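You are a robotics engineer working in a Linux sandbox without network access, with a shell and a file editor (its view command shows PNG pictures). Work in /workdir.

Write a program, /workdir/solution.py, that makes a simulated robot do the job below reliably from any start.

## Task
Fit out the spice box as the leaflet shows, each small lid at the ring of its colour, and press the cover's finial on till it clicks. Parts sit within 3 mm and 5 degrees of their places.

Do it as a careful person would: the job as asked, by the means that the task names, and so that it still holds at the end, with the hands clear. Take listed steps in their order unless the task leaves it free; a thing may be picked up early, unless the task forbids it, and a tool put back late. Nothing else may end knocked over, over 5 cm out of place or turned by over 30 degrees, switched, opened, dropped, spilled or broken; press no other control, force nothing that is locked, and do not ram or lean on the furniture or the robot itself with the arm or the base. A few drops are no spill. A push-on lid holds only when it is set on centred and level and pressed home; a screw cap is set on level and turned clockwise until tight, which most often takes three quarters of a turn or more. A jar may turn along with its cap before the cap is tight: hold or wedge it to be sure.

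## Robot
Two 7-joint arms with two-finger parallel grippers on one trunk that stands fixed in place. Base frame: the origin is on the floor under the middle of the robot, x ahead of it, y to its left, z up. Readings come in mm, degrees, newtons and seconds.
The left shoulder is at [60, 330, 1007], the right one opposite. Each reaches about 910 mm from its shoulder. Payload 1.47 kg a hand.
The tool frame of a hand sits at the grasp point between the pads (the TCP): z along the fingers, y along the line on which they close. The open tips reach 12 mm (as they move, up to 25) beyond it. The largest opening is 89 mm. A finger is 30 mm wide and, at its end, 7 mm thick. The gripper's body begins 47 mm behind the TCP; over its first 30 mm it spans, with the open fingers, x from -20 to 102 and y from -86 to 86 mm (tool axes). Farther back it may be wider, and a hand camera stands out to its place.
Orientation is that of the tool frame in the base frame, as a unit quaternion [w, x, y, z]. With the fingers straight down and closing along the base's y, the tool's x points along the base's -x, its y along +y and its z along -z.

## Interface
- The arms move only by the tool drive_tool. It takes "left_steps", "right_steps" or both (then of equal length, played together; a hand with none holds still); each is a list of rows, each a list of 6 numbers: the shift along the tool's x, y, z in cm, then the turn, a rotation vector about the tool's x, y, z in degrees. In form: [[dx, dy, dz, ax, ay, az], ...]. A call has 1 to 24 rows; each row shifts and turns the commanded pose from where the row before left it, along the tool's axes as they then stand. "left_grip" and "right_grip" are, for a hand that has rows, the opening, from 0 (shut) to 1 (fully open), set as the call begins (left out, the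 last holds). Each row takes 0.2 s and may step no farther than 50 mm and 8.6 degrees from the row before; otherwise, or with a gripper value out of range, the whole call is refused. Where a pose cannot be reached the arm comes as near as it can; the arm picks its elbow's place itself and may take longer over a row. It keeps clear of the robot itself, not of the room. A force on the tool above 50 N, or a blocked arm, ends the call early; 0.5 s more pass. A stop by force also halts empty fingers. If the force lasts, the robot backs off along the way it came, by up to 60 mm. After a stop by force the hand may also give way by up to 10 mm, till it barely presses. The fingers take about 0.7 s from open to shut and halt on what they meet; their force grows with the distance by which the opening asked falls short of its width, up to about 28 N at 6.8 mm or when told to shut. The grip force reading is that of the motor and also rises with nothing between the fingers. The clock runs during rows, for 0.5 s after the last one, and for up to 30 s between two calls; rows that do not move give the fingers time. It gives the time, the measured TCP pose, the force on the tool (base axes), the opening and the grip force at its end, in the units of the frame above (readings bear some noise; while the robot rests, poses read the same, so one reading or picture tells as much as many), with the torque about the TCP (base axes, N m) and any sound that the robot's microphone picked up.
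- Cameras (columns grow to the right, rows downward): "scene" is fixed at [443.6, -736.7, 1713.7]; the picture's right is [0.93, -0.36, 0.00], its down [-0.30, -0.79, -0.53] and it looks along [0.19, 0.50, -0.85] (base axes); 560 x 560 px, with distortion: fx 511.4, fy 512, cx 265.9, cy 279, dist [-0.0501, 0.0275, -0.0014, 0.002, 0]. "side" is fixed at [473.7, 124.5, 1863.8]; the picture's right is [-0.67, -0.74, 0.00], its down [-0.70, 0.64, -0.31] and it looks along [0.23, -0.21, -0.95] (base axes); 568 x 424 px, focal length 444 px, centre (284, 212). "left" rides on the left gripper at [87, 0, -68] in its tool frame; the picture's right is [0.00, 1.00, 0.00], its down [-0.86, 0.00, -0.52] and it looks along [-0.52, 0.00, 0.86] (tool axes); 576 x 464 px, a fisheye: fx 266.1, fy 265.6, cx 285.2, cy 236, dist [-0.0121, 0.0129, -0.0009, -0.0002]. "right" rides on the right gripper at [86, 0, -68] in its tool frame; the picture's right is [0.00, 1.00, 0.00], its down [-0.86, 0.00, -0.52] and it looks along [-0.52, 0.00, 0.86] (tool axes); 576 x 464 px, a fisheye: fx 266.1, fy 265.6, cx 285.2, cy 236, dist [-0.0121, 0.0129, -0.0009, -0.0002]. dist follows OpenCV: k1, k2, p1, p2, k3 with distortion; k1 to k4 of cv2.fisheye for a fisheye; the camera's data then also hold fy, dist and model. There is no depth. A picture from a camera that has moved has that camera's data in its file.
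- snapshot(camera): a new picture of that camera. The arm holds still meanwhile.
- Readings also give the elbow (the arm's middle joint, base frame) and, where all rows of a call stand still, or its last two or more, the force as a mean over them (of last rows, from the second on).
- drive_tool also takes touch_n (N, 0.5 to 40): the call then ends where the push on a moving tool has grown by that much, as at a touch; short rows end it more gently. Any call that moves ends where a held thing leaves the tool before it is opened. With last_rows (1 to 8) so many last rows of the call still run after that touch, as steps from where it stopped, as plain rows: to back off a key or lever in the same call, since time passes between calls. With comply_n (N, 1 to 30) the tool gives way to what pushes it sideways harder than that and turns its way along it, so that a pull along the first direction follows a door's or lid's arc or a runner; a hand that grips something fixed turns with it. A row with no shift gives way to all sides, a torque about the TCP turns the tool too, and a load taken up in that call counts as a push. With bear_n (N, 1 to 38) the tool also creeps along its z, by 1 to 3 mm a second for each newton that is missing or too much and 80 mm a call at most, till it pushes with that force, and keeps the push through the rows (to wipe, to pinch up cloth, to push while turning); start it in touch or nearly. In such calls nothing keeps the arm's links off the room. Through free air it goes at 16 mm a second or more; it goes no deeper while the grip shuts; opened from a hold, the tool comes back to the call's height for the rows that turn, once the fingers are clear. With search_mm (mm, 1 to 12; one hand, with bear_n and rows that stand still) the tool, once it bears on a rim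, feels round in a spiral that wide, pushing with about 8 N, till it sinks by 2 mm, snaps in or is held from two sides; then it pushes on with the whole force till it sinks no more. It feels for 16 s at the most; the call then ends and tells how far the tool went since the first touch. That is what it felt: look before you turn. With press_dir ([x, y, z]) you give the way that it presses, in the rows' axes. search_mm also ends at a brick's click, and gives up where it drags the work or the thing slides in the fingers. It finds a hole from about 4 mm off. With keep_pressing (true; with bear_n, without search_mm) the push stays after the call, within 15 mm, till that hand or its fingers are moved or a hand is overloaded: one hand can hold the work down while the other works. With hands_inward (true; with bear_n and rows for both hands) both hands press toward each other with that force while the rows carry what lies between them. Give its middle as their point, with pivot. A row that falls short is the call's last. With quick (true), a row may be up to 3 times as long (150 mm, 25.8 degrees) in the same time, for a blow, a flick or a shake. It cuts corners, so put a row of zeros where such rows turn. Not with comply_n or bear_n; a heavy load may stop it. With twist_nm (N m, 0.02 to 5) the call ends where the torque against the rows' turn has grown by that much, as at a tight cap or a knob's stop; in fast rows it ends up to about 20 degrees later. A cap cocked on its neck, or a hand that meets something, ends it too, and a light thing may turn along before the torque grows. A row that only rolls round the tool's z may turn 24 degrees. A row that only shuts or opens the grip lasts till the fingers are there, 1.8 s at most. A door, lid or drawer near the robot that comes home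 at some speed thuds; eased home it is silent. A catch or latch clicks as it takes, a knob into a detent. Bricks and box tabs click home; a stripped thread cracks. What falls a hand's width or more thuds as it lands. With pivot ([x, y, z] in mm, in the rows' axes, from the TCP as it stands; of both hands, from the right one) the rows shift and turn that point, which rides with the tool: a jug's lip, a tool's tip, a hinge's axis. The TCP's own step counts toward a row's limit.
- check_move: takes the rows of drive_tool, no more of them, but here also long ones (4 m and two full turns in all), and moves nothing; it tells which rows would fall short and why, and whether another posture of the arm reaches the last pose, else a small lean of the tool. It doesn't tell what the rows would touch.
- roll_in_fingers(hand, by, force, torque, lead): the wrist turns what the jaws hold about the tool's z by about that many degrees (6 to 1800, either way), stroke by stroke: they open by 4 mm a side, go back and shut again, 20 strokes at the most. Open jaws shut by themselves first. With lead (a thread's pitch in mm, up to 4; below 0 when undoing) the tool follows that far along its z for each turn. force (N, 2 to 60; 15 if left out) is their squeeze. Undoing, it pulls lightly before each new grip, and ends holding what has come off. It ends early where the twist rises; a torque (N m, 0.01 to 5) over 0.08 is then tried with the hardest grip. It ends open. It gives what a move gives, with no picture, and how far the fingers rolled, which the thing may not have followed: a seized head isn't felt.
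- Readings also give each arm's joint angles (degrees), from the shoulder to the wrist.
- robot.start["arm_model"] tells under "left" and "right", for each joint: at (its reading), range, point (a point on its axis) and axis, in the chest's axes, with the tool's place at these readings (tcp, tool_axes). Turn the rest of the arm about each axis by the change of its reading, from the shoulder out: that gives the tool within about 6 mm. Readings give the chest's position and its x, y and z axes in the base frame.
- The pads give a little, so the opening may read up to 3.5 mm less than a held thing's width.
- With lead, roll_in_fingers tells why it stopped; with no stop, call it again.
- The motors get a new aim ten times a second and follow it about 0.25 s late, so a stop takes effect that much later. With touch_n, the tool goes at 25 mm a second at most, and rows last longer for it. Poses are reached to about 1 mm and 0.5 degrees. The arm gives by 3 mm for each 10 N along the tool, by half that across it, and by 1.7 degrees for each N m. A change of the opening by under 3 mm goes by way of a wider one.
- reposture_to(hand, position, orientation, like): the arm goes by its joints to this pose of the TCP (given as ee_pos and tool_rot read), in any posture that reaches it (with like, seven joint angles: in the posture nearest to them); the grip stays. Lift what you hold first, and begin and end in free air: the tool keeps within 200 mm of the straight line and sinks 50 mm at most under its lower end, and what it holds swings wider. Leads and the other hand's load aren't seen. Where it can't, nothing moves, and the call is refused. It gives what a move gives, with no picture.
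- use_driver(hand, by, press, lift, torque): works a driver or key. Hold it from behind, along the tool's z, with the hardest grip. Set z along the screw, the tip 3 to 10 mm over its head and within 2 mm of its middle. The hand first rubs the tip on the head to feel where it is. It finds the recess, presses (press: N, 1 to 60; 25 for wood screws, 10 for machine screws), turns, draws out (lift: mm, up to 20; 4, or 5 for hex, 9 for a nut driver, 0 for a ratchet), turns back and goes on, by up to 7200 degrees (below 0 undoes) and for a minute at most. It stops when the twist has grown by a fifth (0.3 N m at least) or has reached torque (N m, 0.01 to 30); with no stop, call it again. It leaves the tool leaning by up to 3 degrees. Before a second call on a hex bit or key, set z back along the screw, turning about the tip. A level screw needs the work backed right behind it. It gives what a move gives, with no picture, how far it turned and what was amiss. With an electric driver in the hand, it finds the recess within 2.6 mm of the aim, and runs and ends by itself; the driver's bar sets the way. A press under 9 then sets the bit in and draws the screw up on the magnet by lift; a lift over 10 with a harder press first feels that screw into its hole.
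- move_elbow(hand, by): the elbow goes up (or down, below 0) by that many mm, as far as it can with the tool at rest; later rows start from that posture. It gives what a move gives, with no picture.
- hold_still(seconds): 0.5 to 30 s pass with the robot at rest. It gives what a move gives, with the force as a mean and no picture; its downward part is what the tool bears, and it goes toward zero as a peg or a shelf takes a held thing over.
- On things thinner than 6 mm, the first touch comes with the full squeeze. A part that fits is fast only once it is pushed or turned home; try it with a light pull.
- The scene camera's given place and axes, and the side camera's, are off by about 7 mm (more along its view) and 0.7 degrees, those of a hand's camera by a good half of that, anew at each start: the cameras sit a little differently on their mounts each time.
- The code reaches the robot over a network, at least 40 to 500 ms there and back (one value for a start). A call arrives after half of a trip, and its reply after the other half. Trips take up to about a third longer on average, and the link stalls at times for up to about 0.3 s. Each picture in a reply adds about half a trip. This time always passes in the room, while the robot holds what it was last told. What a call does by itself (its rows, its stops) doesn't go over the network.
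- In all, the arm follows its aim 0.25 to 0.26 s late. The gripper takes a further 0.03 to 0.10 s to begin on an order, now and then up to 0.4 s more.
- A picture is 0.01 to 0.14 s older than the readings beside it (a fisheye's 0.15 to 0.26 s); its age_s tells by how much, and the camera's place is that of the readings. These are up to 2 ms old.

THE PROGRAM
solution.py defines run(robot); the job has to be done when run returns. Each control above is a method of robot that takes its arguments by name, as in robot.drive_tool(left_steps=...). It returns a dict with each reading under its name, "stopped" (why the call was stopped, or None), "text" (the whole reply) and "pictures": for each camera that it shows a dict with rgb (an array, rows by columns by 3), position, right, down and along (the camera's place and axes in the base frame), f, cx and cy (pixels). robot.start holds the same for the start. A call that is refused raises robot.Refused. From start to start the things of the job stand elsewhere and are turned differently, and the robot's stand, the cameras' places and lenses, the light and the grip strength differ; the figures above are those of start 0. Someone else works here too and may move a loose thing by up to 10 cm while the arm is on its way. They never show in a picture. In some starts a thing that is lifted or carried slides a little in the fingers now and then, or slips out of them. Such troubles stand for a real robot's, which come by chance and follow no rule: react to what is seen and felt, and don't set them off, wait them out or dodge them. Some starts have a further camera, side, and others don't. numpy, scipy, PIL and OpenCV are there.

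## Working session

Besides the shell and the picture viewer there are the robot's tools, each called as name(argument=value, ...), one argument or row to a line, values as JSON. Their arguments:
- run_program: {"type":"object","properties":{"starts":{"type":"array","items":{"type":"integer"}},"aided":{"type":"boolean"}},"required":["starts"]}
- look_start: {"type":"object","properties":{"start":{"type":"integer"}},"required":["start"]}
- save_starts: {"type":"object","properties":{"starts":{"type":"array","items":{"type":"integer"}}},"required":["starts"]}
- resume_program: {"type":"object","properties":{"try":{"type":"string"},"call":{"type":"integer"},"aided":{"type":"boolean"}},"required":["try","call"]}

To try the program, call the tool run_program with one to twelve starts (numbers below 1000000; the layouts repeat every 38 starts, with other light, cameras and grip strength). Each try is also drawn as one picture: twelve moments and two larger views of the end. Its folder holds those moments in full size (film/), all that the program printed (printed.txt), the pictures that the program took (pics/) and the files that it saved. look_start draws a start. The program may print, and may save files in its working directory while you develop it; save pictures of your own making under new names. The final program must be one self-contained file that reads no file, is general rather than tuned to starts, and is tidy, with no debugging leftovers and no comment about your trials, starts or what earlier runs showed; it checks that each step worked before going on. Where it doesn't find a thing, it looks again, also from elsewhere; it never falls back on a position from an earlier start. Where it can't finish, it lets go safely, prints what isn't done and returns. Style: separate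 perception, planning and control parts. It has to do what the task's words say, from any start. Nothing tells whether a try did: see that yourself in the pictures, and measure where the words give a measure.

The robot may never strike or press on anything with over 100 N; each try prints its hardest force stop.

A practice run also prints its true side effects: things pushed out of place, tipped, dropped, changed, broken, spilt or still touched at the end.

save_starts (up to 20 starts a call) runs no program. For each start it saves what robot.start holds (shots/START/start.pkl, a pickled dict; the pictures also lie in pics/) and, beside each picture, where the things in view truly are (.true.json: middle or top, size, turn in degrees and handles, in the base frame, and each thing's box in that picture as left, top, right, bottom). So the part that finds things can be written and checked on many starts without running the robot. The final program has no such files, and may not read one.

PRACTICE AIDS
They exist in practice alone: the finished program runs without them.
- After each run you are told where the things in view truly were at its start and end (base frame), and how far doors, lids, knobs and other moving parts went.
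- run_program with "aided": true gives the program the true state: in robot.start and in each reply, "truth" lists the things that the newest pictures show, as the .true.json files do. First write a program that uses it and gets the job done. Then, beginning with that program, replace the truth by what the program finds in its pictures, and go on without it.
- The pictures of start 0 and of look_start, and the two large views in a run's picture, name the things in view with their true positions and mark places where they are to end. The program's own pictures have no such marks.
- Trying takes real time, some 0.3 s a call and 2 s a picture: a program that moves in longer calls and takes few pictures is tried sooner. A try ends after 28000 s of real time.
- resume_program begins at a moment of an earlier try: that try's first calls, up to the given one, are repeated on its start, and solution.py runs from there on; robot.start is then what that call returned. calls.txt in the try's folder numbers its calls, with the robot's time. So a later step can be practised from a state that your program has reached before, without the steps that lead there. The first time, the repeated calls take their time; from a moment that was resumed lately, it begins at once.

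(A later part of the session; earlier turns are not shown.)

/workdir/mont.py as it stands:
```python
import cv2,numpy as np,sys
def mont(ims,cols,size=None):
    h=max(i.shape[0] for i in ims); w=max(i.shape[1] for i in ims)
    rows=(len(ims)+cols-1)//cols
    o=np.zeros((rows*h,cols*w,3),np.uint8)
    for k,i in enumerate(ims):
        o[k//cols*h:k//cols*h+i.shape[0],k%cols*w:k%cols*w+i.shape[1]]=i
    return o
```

View /workdir/v/a.png

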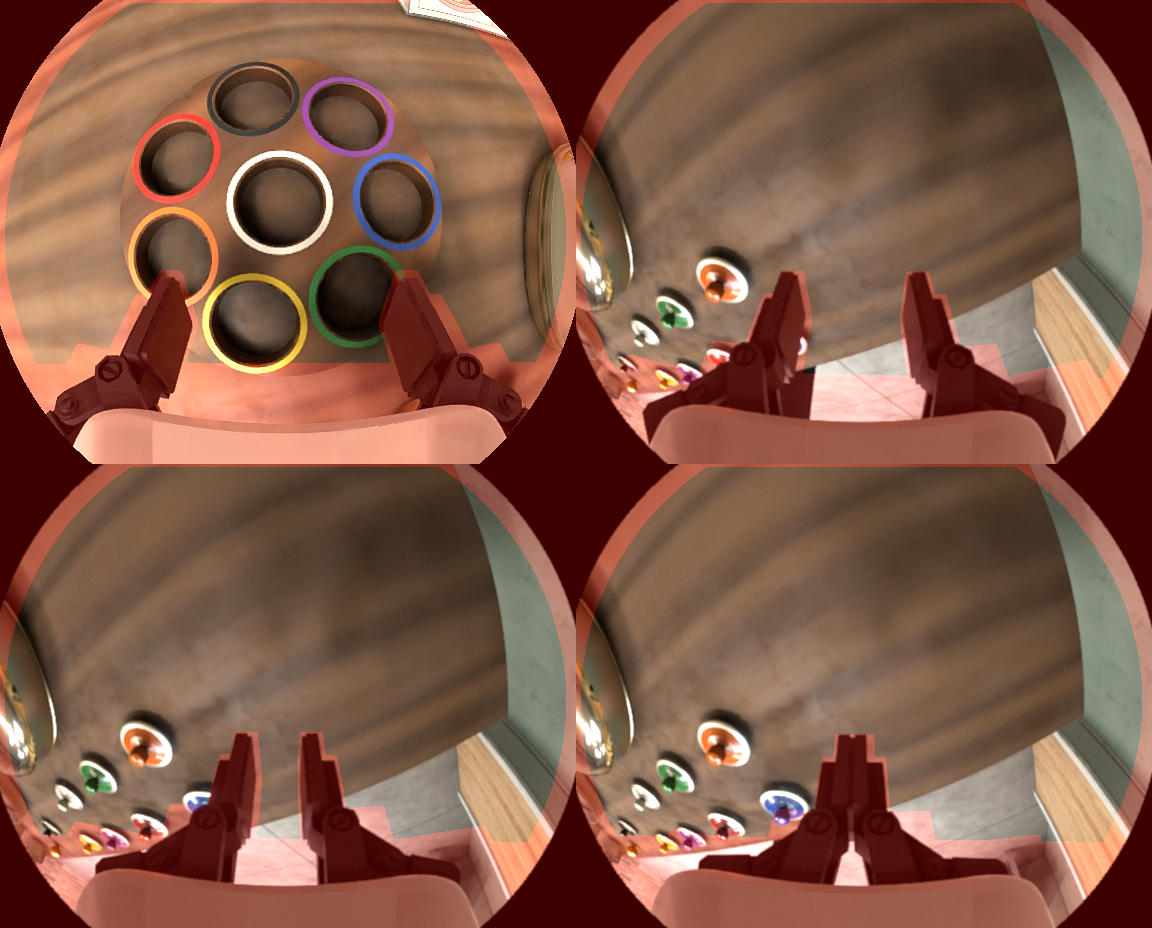

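```bash
cd /workdir; ls; cat src/a_head.py; cat src/b_perception.py
```

```text
cal0.py
cal1.py
crop.py
dev
kin.py
m1.py
m2.py
m3.py
m4.py
m5.py
m6.py
mont.py
pics
runs
shots
solution.py
src
start0
t1.py
v
vis0.py
"""Fit out the spice box: liner, eight cups, eight lids, cover, finial.

The box stands near the end of the arms' reach, so the hands lean outward and pinch with the
lower corner of their fingers. The hand's camera is then on top and looks down on what it holds.

Lengths are in mm, angles in degrees, forces in newtons; places are in the base frame.
"""
from collections import namedtuple
from dataclasses import dataclass

import cv2
import numpy as np
from scipy.ndimage import gaussian_filter1d, maximum_filter
from scipy.optimize import least_squares
from scipy.spatial.transform import Rotation

# ======================================================================================
# The parts and the robot
# ======================================================================================

BENCH_HEIGHT = 740.0                                  # first guess; measured on the liner
WORK_AREA = ((480.0, 1020.0), (-780.0, 480.0))        # x and y range that is searched

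# Heights count from the underside of each part.
BOX_RADIUS, BOX_RIM, BOX_HEIGHT, BOX_FLOOR = 104.5, (100.2,), 30.0, 2.0
KEY_BASE, KEY_APEX, KEY_WIDTH, KEY_HEIGHT = 98.3, 91.0, 15.0, 20.0
LINER_RADIUS, LINER_HEIGHT, HOLE_PITCH, RING = 97.0, 16.0, 68.2, (25.0, 28.5)
CUP_RIM, CUP_HEIGHT = (21.0, 23.0), 36.0
LID_DISC, LID_DISC_HEIGHT, LID_PLUG, LID_HEIGHT = (18.9, 23.7), 8.0, 6.0, 26.0
COVER_RADIUS, COVER_DOME, BOSS, BOSS_HEIGHT, PIN_HEIGHT = 105.0, 49.0, (12.0,), 62.0, 70.0
FINIAL, FINIAL_WAIST, FINIAL_HEIGHT = (12.3,), 17.0, 29.0

# The rings, anticlockwise from the liner's notch as on the leaflet; the middle one is last.
COLOURS = ("red", "orange", "yellow", "green", "blue", "purple", "black", "white")
PAINT = {"red": (195, 45, 40), "orange": (235, 115, 35), "yellow": (240, 200, 45),
         "green": (55, 140, 65), "blue": (50, 85, 170), "purple": (130, 60, 155),
         "black": (45, 43, 42), "white": (230, 225, 212)}

FULL_OPENING, FINGER_HALF_WIDTH = 89.0, 15.0
UP = np.array([0.0, 0.0, 1.0])

Pose = namedtuple("Pose", "place axes")


def heading(azimuth):
    """The level unit vector(s) at this angle from the base's x."""
    angle = np.radians(azimuth)
    return np.stack([np.cos(angle), np.sin(angle), np.zeros_like(angle)], -1)


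def azimuth_of(vector):
    return float(np.degrees(np.arctan2(vector[1], vector[0])))


def wrapped(angle):
    return (angle + 180.0) % 360.0 - 180.0


def turned(rotation_vector):
    return Rotation.from_rotvec(rotation_vector, degrees=True).as_matrix()


def turn_between(first, second):
    """The rotation vector, in the first axes, that brings them onto the second."""
    return Rotation.from_matrix(first.T @ second).as_rotvec(degrees=True)


def at_height(place, height):
    return np.array([place[0], place[1], height], float)


def apart(first, second):
    """The level distance between two places."""
    return float(np.hypot(first[0] - second[0], first[1] - second[1]))


def hole_offsets(notch):
    """The holes' middles from the liner's middle, in the order of COLOURS."""
    return np.vstack([HOLE_PITCH * heading(notch + (np.arange(7) + 0.5) * 360 / 7), np.zeros(3)])


def tip_reach(opening):
    """How far the finger tips stand beyond the TCP; the linkage swings them out as it shuts."""
    return float(np.interp(opening, (0, 22, 49, 70, 89), (24.3, 25.3, 22.8, 18.5, 12.3)))


def hand_blocks(opening):
    """Fingers, knuckles, links and body as (x, y, z) ranges in the tool frame."""
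    tip, gap, half = tip_reach(opening), opening / 2, FINGER_HALF_WIDTH
    side = (((-half, half), (gap, gap + 7), (tip - 15, tip)),
            ((-half, half), (gap, gap + 11.5), (tip - 48, tip - 15)),
            ((-half, half), (gap + 2, gap + 25), (tip - 66, tip - 42)),
            ((-half, half), (gap, min(gap + 62, 86)), (-60, tip - 58)))
    mirrored = tuple((x, (-y[1], -y[0]), z) for x, y, z in side)
    return side + mirrored + (((-20, 20), (-86, 86), (-77, -47)),)


# ======================================================================================
# Perception
# ======================================================================================

Circle = namedtuple("Circle", "middle score")
NO_CIRCLE = 0.0


def picture_axes(picture):
    left, _, right = np.linalg.svd(np.column_stack([picture[k] for k in ("right", "down", "along")]))
    return left @ right


class Mount:
    """Where a camera sits on its tool: as given, and the correction (shift, turn) found for it."""

    def __init__(self, picture, tool):
        self.axes = tool.axes.T @ picture_axes(picture)
        self.place = tool.axes.T @ (np.asarray(picture["position"], float) - tool.place)
        self.correction = np.zeros(6)


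class View:
    """A picture of a hand's fisheye camera, with its geometry and a mask of the hand itself."""

    def __init__(self, picture, mount, tcp, opening):
        self.image = np.asarray(picture["rgb"], np.float32)
        self.focal = np.array([picture["f"], picture["fy"]])
        self.centre = np.array([picture["cx"], picture["cy"]])
        self.bend = np.asarray(picture["dist"], float)
        self.mount = mount
        self.tool = Pose(tcp, picture_axes(picture) @ mount.axes.T)
        self.correct(mount.correction)
        self.clear = self._clear_of_hand(opening)

    def correct(self, correction):
        self.place = self.tool.place + self.tool.axes @ (self.mount.place + correction[:3])
        self.axes = self.tool.axes @ self.mount.axes @ turned(correction[3:6])

    def _stretch(self, angle):
        square, k = angle * angle, self.bend
        return 1 + square * (k[0] + square * (k[1] + square * (k[2] + square * k[3])))

    def project(self, points):
        local = (points - self.place) @ self.axes
        aside = np.hypot(local[..., 0], local[..., 1]) + 1e-9
        angle = np.arctan2(aside, local[..., 2])
        return local[..., :2] * (angle * self._stretch(angle) / aside)[..., None] * self.focal + self.centre

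    def on_level(self, pixels, height):
        """Where the rays of these pixels meet a level plane."""
        flat = (pixels - self.centre) / self.focal
        bent = np.linalg.norm(flat, axis=-1, keepdims=True) + 1e-12
        angle = bent
        for _ in range(6):
            angle = bent / self._stretch(angle)
        rays = np.concatenate([flat * np.sin(angle) / bent, np.cos(angle)], -1) @ self.axes.T
        return self.place + rays * (height - self.place[2]) / rays[..., 2:]

    def sample(self, points):
        """The colours at a 2-D array of points, and which of the points the camera can see."""
        pixels = self.project(points).astype(np.float32)
        return (cv2.remap(self.image, pixels, None, cv2.INTER_CUBIC),
                cv2.remap(self.clear, pixels, None, cv2.INTER_NEAREST))

    def _clear_of_hand(self, opening):
        rows, columns = self.image.shape[:2]
        clear = np.zeros((rows, columns), np.uint8)
        cv2.circle(clear, tuple(int(c) for c in self.centre), columns // 2 - 4, 1, -1)
        for block in hand_blocks(opening):
            grid = np.stack(np.meshgrid(*(np.linspace(*span, 4) for span in block)), -1).reshape(-1, 3)
            pixels = self.project(self.tool.place + grid @ self.tool.axes.T)
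            cv2.fillConvexPoly(clear, cv2.convexHull(pixels.round().astype(np.int32)), 0)
        return cv2.erode(clear, np.ones((7, 7), np.uint8), borderValue=0).astype(np.float32)


def level_grid(xs, ys, height):
    return np.stack(np.broadcast_arrays(xs[:, None], ys[None, :], float(height)), -1)


def grid_around(middle, half, step):
    offsets = np.arange(-round(half / step), round(half / step) + 1) * step
    return level_grid(middle[0] + offsets, middle[1] + offsets, middle[2])


def correlate(field, kernel):
    return cv2.filter2D(field.astype(np.float32), -1, kernel.astype(np.float32), borderType=cv2.BORDER_CONSTANT)


def kernel_offsets(radius, step):
    offsets = np.arange(-int(radius / step) - 1, int(radius / step) + 2) * step
    return np.meshgrid(offsets, offsets, indexing="ij")


def ring_map(view, grid, radii):
    """For each grid point: how well edges run along circles round it (-1..1), and the share seen.

    Only the edges' direction counts, so bright steel that mirrors the bench is found as well."""
    step = grid[1, 0, 0] - grid[0, 0, 0]
    colours, seen = view.sample(grid)
    colours = cv2.GaussianBlur(colours, (0, 0), 0.6 / step)
    along_x, along_y = np.gradient(colours, step, axis=(0, 1))
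    xx, yy, xy = (along_x ** 2).sum(-1), (along_y ** 2).sum(-1), (along_x * along_y).sum(-1)
    weight = seen / (xx + yy + 25.0)
    x, y = kernel_offsets(max(radii) + 2, step)
    band = sum(np.exp(-0.5 * ((np.hypot(x, y) - radius) / 0.6) ** 2) for radius in radii)
    band /= band.sum()
    double = 2 * np.arctan2(y, x)
    total = correlate((xx - yy) * weight, band * np.cos(double)) + correlate(2 * xy * weight, band * np.sin(double))
    share = correlate(seen, band)
    return total / np.maximum(share, 0.5), share


def brassiness(colours):
    red, green, blue = np.moveaxis(colours, -1, 0)
    return (green - blue) / (red + 15.0)


def brass_map(view, grid, radii):
    """For each grid point: how much brassier a disc is than its surroundings, and the share seen."""
    step, radius = grid[1, 0, 0] - grid[0, 0, 0], radii[0]
    colours, seen = view.sample(grid)
    brass = np.clip(brassiness(colours), 0.1, 0.6) * seen
    distance = np.hypot(*kernel_offsets(2 * radius, step))
    disc, border = distance < radius, (distance > 1.3 * radius) & (distance < 2 * radius)
    share = correlate(seen, disc / disc.sum())
    inside = correlate(brass, disc / disc.sum()) / np.maximum(share, 0.5)
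    outside = correlate(brass, border) / np.maximum(correlate(seen, border), 1.0)
    return inside - outside, share


def refine_circle(view, middle, radii, free_height=False):
    """Centres concentric level circles on the edges of the picture, to a fraction of a pixel."""
    middle, step = np.array(middle, float), 0.1
    spokes = heading(np.linspace(0, 360, int(np.clip(4 * max(radii), 72, 240)), endpoint=False))
    for span, stride in ((1.5, 0.3), (0.6, 0.1)):
        lengths = np.arange(min(radii) - 4.5, max(radii) + 4.5, step)
        colours, seen = view.sample(middle + spokes[:, None] * lengths[None, :, None])
        edge = np.linalg.norm(gaussian_filter1d(colours, 3.0, axis=1, order=1), axis=-1) * seen / step
        edge /= edge.max(1, keepdims=True) + 10.0
        shifts = np.arange(-span, span + 1e-6, stride)
        trials = np.stack(np.meshgrid(shifts, shifts, shifts if free_height else [0.0]), -1).reshape(-1, 3)
        outward = trials[:, :2] @ spokes[:, :2].T + trials[:, 2:]
        votes = sum(edge[np.arange(len(spokes)), np.rint((radius + outward - lengths[0]) / step).astype(int)]
                    for radius in radii).mean(1)
        weights = np.exp((votes - votes.max()) / (0.01 * votes.max() + 1e-9))
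        shift_x, shift_y, growth = weights @ trials / weights.sum()
        middle += (shift_x, shift_y, 0.0)
        middle = view.place + (middle - view.place) * np.mean(radii) / (np.mean(radii) + growth)
    return middle


def find_circle(view, guess, radii, reach, free_height=False):
    """The best level circle of these radii within reach of the guess."""
    step = 0.5 if max(radii) + reach < 60 else 1.0
    grid = grid_around(guess, reach + max(radii) + 4, step)
    score, _ = ring_map(view, grid, radii)
    score[np.linalg.norm(grid - guess, axis=-1) > reach] = -1.0
    best = np.unravel_index(score.argmax(), score.shape)
    return Circle(refine_circle(view, grid[best], radii, free_height), float(score[best]))


def paint_at(view, middle, inner, outer):
    """The colour of a painted band, from those of its pixels that have the least glare."""
    spokes = heading(np.arange(0, 360, 5.0))
    colours, seen = view.sample(middle + spokes[:, None] * np.linspace(inner, outer, 5)[None, :, None])
    colours = colours[seen > 0]
    if len(colours) < 30:
        return None
    return np.median(colours[colours.min(1) <= np.percentile(colours.min(1), 60)], axis=0)


def paint_mismatch(colour):
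    """How unlike each of COLOURS this colour is."""
    def traits(rgb):
        rgb = np.maximum(np.asarray(rgb, float), 0.0)
        tint = (rgb - rgb.min()) / (rgb.max() - rgb.min() + 0.12 * rgb.max() + 8.0)
        strength = np.clip((rgb.max() - rgb.min()) / (rgb.max() + 10.0) / 0.4, 0.0, 1.0)
        return np.r_[tint * strength ** 2, 0.6 * (1 - strength ** 2) * np.log(rgb.max() + 10.0) / np.log(240.0 / 55.0)
                     - 0.6 * (1 - strength ** 2) * np.log(115.0) / np.log(240.0 / 55.0)]
    if colour is None:
        return np.ones(len(COLOURS))
    return np.array([np.linalg.norm(traits(colour) - traits(PAINT[name])) for name in COLOURS])


Liner = namedtuple("Liner", "middle notch score")


def find_liner(view, guess, reach):
    """The liner with empty holes: the middle of its top, and the direction of its notch."""
    grid = grid_around(guess, reach + LINER_RADIUS + 5, 1.0)
    rings = cv2.dilate(ring_map(view, grid, RING)[0], np.ones((3, 3), np.uint8))
    edge = int(LINER_RADIUS) + 5
    size = len(grid) - 2 * edge
    best = Liner(None, 0.0, -1.0)
    for notch in np.arange(0, 360 / 7, 1.5):
        corners = edge + np.rint(hole_offsets(notch)[:, :2]).astype(int)
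        total = sum(rings[i:i + size, j:j + size] for i, j in corners) / len(corners)
        i, j = np.unravel_index(total.argmax(), total.shape)
        if total[i, j] > best.score:
            best = Liner(grid[i + edge, j + edge], notch, float(total[i, j]))
    paints = [paint_mismatch(paint_at(view, find_circle(view, hole, RING, 4).middle, RING[0] + 1.2, RING[1] - 1.2))
              for hole in best.middle + hole_offsets(best.notch)[:7]]
    first = min(range(7), key=lambda start: sum(paints[(start + k) % 7][k] for k in range(7)))
    return best._replace(notch=wrapped(best.notch + first * 360 / 7))


def ring_pixels(view, liner, reach=5):
    """The index and the pixel of the middle of each ring that shows well."""
    rings = [find_circle(view, hole, RING, reach, True) for hole in liner.middle + hole_offsets(liner.notch)]
    good = [k for k, ring in enumerate(rings) if ring.score > 0.5]
    return good, view.project(np.array([rings[k].middle for k in good]).reshape(-1, 3))


def calibrate(views, liners):
    """Finds the camera's correction from several views of the liner at rest.

    Returns it with the liner's pose and the worst view's mean miss in pixels."""
    sightings = [ring_pixels(view, liner) for view, liner in zip(views, liners)]

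    def misses(unknowns):
        holes = unknowns[6:9] + hole_offsets(unknowns[9])
        for view in views:
            view.correct(unknowns[:6])
        return [view.project(holes[good]) - pixels for view, (good, pixels) in zip(views, sightings)]

    def residuals(unknowns):
        return np.r_[np.concatenate(misses(unknowns)).ravel(), unknowns[:3] / 20, unknowns[3:6] / 2]

    start = np.r_[views[0].mount.correction, liners[0].middle, liners[0].notch]
    fit = least_squares(residuals, start, loss="soft_l1", f_scale=0.5).x
    worst = max(np.median(np.linalg.norm(miss, axis=1)) if len(miss) > 2 else np.inf for miss in misses(fit))
    return fit[:6], Liner(fit[6:9], fit[9], liners[0].score), worst


def liner_pose(view, liner):
    """The liner's full pose (x toward the notch) from its rings; None if too few of them show."""
    good, pixels = ring_pixels(view, liner, 8)
    if len(good) < 4:
        return None
    model, level = hole_offsets(0.0)[good], turned(liner.notch * UP)

    def residuals(unknowns):
        return (view.project(unknowns[:3] + model @ (turned(unknowns[3:]) @ level).T) - pixels).ravel()

    fit = least_squares(residuals, np.r_[liner.middle, 0, 0, 0], loss="soft_l1", f_scale=0.3)
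    return Pose(fit.x[:3], turned(fit.x[3:]) @ level) if np.median(np.abs(fit.fun)) < 1.0 else None


def find_key(view, box):
    """The direction of the brass key inside the box whose rim's middle is given, or None."""
    depth, across, height = np.meshgrid(np.linspace(0.05, 0.85, 5), np.linspace(-1, 1, 9), (0.5, 0.75, 1.0))
    outward = (KEY_BASE + depth * (KEY_APEX - KEY_BASE)).ravel()
    aside = (across * (1 - depth) * KEY_WIDTH / 2).ravel()
    angles = np.arange(-180, 180, 0.2)
    points = (box + heading(angles)[:, None] * outward[:, None] + heading(angles + 90)[:, None] * aside[:, None]
              + UP * (height.ravel() * KEY_HEIGHT - BOX_HEIGHT)[:, None])
    colours, seen = view.sample(points)
    brass = np.clip(brassiness(colours), 0.0, 0.45).mean(1)
    flank = 50
    contrast = brass - np.maximum(np.roll(brass, flank), np.roll(brass, -flank))
    contrast[maximum_filter(1 - seen.min(1), 2 * flank + 1, mode="wrap") > 0] = 0.0
    best = int(contrast.argmax())
    if contrast[best] < 0.08:
        return None
    near = np.arange(-flank, flank + 1)
    weights = np.maximum(brass[(best + near) % len(angles)] - (brass[best] - 0.6 * contrast[best]), 0.0)
    return float(angles[best] + 0.2 * weights @ near / weights.sum())


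def survey_map(views, height, radii, measure):
    """Joins the views' score maps on one level. A circle at another height doesn't add up."""
    xs, ys = (np.arange(*span, 1.0) for span in WORK_AREA)
    total, weights, count = (np.zeros((len(xs), len(ys)), np.float32) for _ in range(3))
    for view in views:
        near = np.abs(ys - view.place[1]) < 300 + max(radii)
        grid = level_grid(xs, ys[near], height)
        score, share = measure(view, grid, radii)
        seen = share > 0.6
        weight = seen * (300.0 / np.linalg.norm(grid - view.place, axis=-1)) ** 2
        total[:, near] += weight * cv2.dilate(score, np.ones((3, 3), np.uint8))
        weights[:, near] += weight
        count[:, near] += seen
    score = total / (weights + 1e-6) * np.where(count > 1, 1.0, 0.7)
    peaks = np.argwhere((score == maximum_filter(score, 31)) & (score > 0.05))
    return sorted((Circle(np.array([xs[i], ys[j], height]), float(score[i, j])) for i, j in peaks),
                  key=lambda circle: -circle.score)
```

```bash
cd /workdir; cat dev/base.py; cat dev/e3.py; cat t1.py; cat kin.py; ls runs runs/*; nproc; free -g
```

```text
import numpy as np, pickle, time, cv2
from scipy.spatial.transform import Rotation as Rot
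np.set_printoptions(suppress=True,precision=1,linewidth=200)
SH={'left':np.array([60,330,1007.]),'right':np.array([60,-330,1007.])}
UP=np.array([0,0,1.])
LOG=open('log.txt','w')
def log(*a): print(*a,file=LOG,flush=True)
def tool(az,tilt):
    a,t=np.radians([az,tilt])
    f=np.array([np.cos(a),np.sin(a),0]); up=np.array([0,0,1.])
    z=np.sin(t)*f-np.cos(t)*up; x=np.cos(t)*f+np.sin(t)*up
    return np.c_[x,np.cross(z,x),z]
def q2R(q): return Rot.from_quat([q[1],q[2],q[3],q[0]]).as_matrix()
def R2q(R):
    q=Rot.from_matrix(R).as_quat(); return [float(q[3]),float(q[0]),float(q[1]),float(q[2])]
def tip(o): return np.interp(o,[0,22,49,70,89],[24.3,25.3,22.8,18.5,12.3])
def tcp_for(corner,R,o): return np.array(corner,float)-R@np.array([-15,0,tip(o)])
class Bot:
    def __init__(s,robot):
        s.r=robot; s.last=robot.start; s.log=[]; s.cmd={h:s.pose(h) for h in SH}
    def pose(s,h): return np.array(s.last[h+'_ee_pos'],float),q2R(s.last[h+'_tool_rot'])
    def rows(s,p0,R0,way,mm=40,deg=8):
        rows=[]
        for p1,R1 in way:
            rv=Rot.from_matrix(R0.T@R1).as_rotvec()
            n=max(1,int(np.ceil(max(np.linalg.norm(p1-p0)/mm,np.degrees(np.linalg.norm(rv))/deg))))
            d=(p1-p0)/n; dR=Rot.from_rotvec(rv/n).as_matrix()
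            for i in range(n):
                rows.append([float(v) for v in np.r_[R0.T@d/10,np.degrees(rv/n)]]); R0=R0@dR
            p0=p1;R0=R1
        return rows
    def drive(s,h,rows,grip=None,**kw):
        a={h+'_steps':rows}
        if grip is not None: a[h+'_grip']=float(grip)/89
        s.last=s.r.drive_tool(**a,**kw); return s.last
    def rep(s,h,p,R,like=None):
        kw={} if like is None else {'like':like}
        s.last=s.r.reposture_to(hand=h,position=[float(v) for v in p],orientation=R2q(R),**kw); s.cmd[h]=(np.array(p,float),R); s.rep_(h,'rep')
    def rep_(s,h,tag):
        r=s.last; p,R=s.cmd[h]; p1,R1=s.pose(h)
        log(f"{r['clock']:.1f} {tag} {h[0]} {p} e{p1-p} {np.degrees(Rot.from_matrix(R1@R.T).as_rotvec())} F{r[h+'_force']} M{r[h+'_moment']} o{r[h+'_opening']}/{r[h+'_grip_force']} q{np.array(r[h+'_joint angles']).round().astype(int)} {(r['stopped'] or '')[:90]}", {k:v for k,v in r.items() if 'sound' in k or 'hear' in k} or '')
    def go(s,h,p,R=None,grip=None,mm=40,deg=8,still=0,tag='go',**kw):
        p0,R0=s.cmd[h]; R=R0 if R is None else R; p=np.array(p,float)
        rows=s.rows(p0,R0,[(p,R)],mm,deg)+[[0]*6]*still
        for i in range(0,len(rows),24):
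            r=s.drive(h,rows[i:i+24],grip,**kw)
            if r['stopped']: break
        if r['stopped']:
            d=(p-p0)/(np.linalg.norm(p-p0)+1e-9); p=p0+d*((s.pose(h)[0]-p0)@d)
        s.cmd[h]=(p,R); s.rep_(h,tag)
        return r
    def by(s,h,d,**kw): return s.go(h,s.cmd[h][0]+np.array(d,float),**kw)
    def grip(s,h,g):
        r=s.drive(h,[[0]*6],g); s.rep_(h,'grip'); return r
    def snap(s,c,tag):
        r=s.r.snapshot(camera=c)
        s.log.append((tag,c,r,s.last)); return r
    def save(s): pickle.dump(s.log,open('log.pkl','wb'))
def azim(h,p): return np.degrees(np.arctan2(p[1]-SH[h][1],p[0]-SH[h][0]))
def run(robot):
    b=Bot(robot)
    b.rep('left',[560,300,1000],tool(0,35),[0,-10,0,135,0,10,0])
    b.rep('right',[560,-330,980],tool(0,35),[0,-10,0,135,0,10,0])
    h='right'
    def show(tag,xy,z,wide,width,tilt,dist,zs):
        R=tool(azim(h,xy),tilt); g=tcp_for([*xy,z],R,width)
        b.go(h,g+[0,0,120],R,grip=wide)
        b.go(h,g+[0,0,30],still=2); b.snap(h,tag+'_pre')
        b.go(h,g,mm=8,still=1,touch_n=5)
        b.grip(h,0); b.snap(h,tag+'_grip')
        b.go(h,g+[0,0,120],mm=20,still=3); b.snap(h,tag+'_held')
        R2=tool(0,tilt); P=np.array([600,-150,1000.]); b.go(h,tcp_for(P,R2,width),R2)
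        RL=tool(-90,90)
        for dz in zs:
            b.go('left',P+[0,dist+80,dz]-RL@[87,0,-68],RL)
            b.go('left',P+[0,dist,dz]-RL@[87,0,-68],RL,still=2); b.snap('left',tag+'_side')
        b.by('left',[0,120,0])
        b.go(h,g+[0,0,120],R); b.go(h,g+[0,0,8],mm=25); b.go(h,g-[0,0,3],mm=2,touch_n=4)
        b.grip(h,wide); b.go(h,g+[0,0,150])
    b.snap('side','a')
    show('lid',(657,-479),753,35,13,40,110,(-5,-40))
    show('cup',(588,17),764,70,46,40,120,(-25,-65))
    show('finial',(570.3,-94.5),748,55,27,30,110,(0,-45))
    show('cover',(811.5,-431.5),792,55,24,35,200,(-20,-100))
    b.save()
import pickle,time,sys
exec(open('src/a_head.py').read()+open('src/b_perception.py').read())
from mont import mont
np.set_printoptions(suppress=True,precision=2,linewidth=170)
def q2R(q): return Rotation.from_quat(np.roll(q,-1)).as_matrix()
def save(f,im): cv2.imwrite(f,np.clip(im,0,255).astype(np.uint8)[...,::-1])
def mounts(s):
    d=pickle.load(open(f'shots/{s}/start.pkl','rb'))
    return {h:Mount(d['pictures'][h],Pose(np.array(d[h+'_ee_pos']),q2R(d[h+'_tool_rot']))) for h in('left','right')}
def views(run,M):
    return [View(r['pictures'][c],M[c],np.array(l[c+'_ee_pos']),l[c+'_opening']) for t,c,r,l in pickle.load(open(f'runs/{run}/log.pkl','rb')) if c in M]
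if __name__=='__main__':
  for s in (0,7):
    M=mounts(s); V=views(f'005_start{s}',M)
    t=time.time(); Ls=[find_liner(v,np.array([800,130,756.]),120) for v in V[:5]]; print([(l.middle,round(l.notch),round(l.score,2)) for l in Ls],time.time()-t)
    c,l,w=calibrate(V[:5],Ls); print(c,l,w); M['left'].correction=c
    for v in V[:6]:
        v.correct(c); p=liner_pose(v,l)
        if p: print('  ',p.place-l.middle,turn_between(turned(l.notch*UP),p.axes))
    v=V[8]; v.correct(c); b=find_circle(v,np.array([770,-150,770.]),BOX_RIM,60); print(b,find_key(v,b.middle))
    if s==0:
        M['right'].correction=np.array([2.26,4.42,-1.3,-.15,-.36,0]); x=np.load('v/005_start0_right.npy'); M['right'].correction=np.r_[M['right'].axes@x[:3]+[-1.2,0.6,-1]*np.zeros(3),x[3:6]]; V=views('005_start0',M)
        save('v/a.png',mont([(V[i].image*1.3+60*(1-V[i].clear[...,None])*[1,0,0]).clip(0,255).astype(np.uint8) for i in (1,22,23,24)],2))
import numpy as np,pickle
from scipy.spatial.transform import Rotation as Rot
from scipy.optimize import least_squares
d=pickle.load(open('shots/0/start.pkl','rb'))
M=d['arm_model']
def fk(h,q,full=False):
    m=M[h]; R=np.eye(3); t=np.zeros(3); pts=[]
    for a,p,ax,qq in zip(m['at'],m['point'],m['axis'],q):
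        p=np.array(p);ax=np.array(ax)/np.linalg.norm(ax)
        pts.append(R@p+t+[0,0,1007])
        r=Rot.from_rotvec(ax*np.radians(qq-a)).as_matrix()
        t=t+R@(p-r@p); R=R@r
    P=R@np.array(m['tcp'])+t+[0,0,1007]; A=R@np.array(m['tool_axes']).T
    return (P,A,pts) if full else (P,A)
def tool(az,tilt):
    a,t=np.radians([az,tilt])
    f=np.array([np.cos(a),np.sin(a),0]); up=np.array([0,0,1.])
    z=np.sin(t)*f-np.cos(t)*up; x=np.cos(t)*f+np.sin(t)*up
    return np.c_[x,np.cross(z,x),z]
def ik(h,P,A,q0):
    lo,hi=np.array(M[h]['range']).T
    def f(q):
        p,a=fk(h,q); return np.r_[p-P,300*Rot.from_matrix(A.T@a).as_rotvec(),0.001*(q-q0)]
    r=least_squares(f,q0,bounds=(lo,hi)); return r.x,np.linalg.norm(r.fun[:6])
if __name__=='__main__':
    for j4 in range(100,181,10):
        P,A,pts=fk('right',[0,0,0,j4,0,0,0],True); print(j4,np.linalg.norm(pts[4]-pts[1]))
    for tilt in (0,20,30,35,40,45,50,55):
        for r in range(700,900,5):
            q,e=ik('right',np.array([60+r,-330,775]),tool(0,tilt),np.array([0,60,0,130,0,40,0.]))
            if e>0.1: break
            ql=q
        print(tilt,r-5,ql.round())
runs:
003_start0
004_start0
005_start0
005_start7
006_start0

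runs/003_start0:
calls.txt
film
film.png
pics
printed.txt
solution.py

runs/004_start0:
calls.txt
film
film.png
log.pkl
pics
printed.txt
solution.py

runs/005_start0:
calls.txt
film
film.png
log.pkl
pics
printed.txt
solution.py

runs/005_start7:
calls.txt
film
film.png
log.pkl
pics
printed.txt
solution.py

runs/006_start0:
calls.txt
film
film.png
log.pkl
log.txt
pics
printed.txt
solution.py
2
               total        used        free      shared  buff/cache   available
Mem:               3           0           3           0           0           3
Swap:              0           0           0
```

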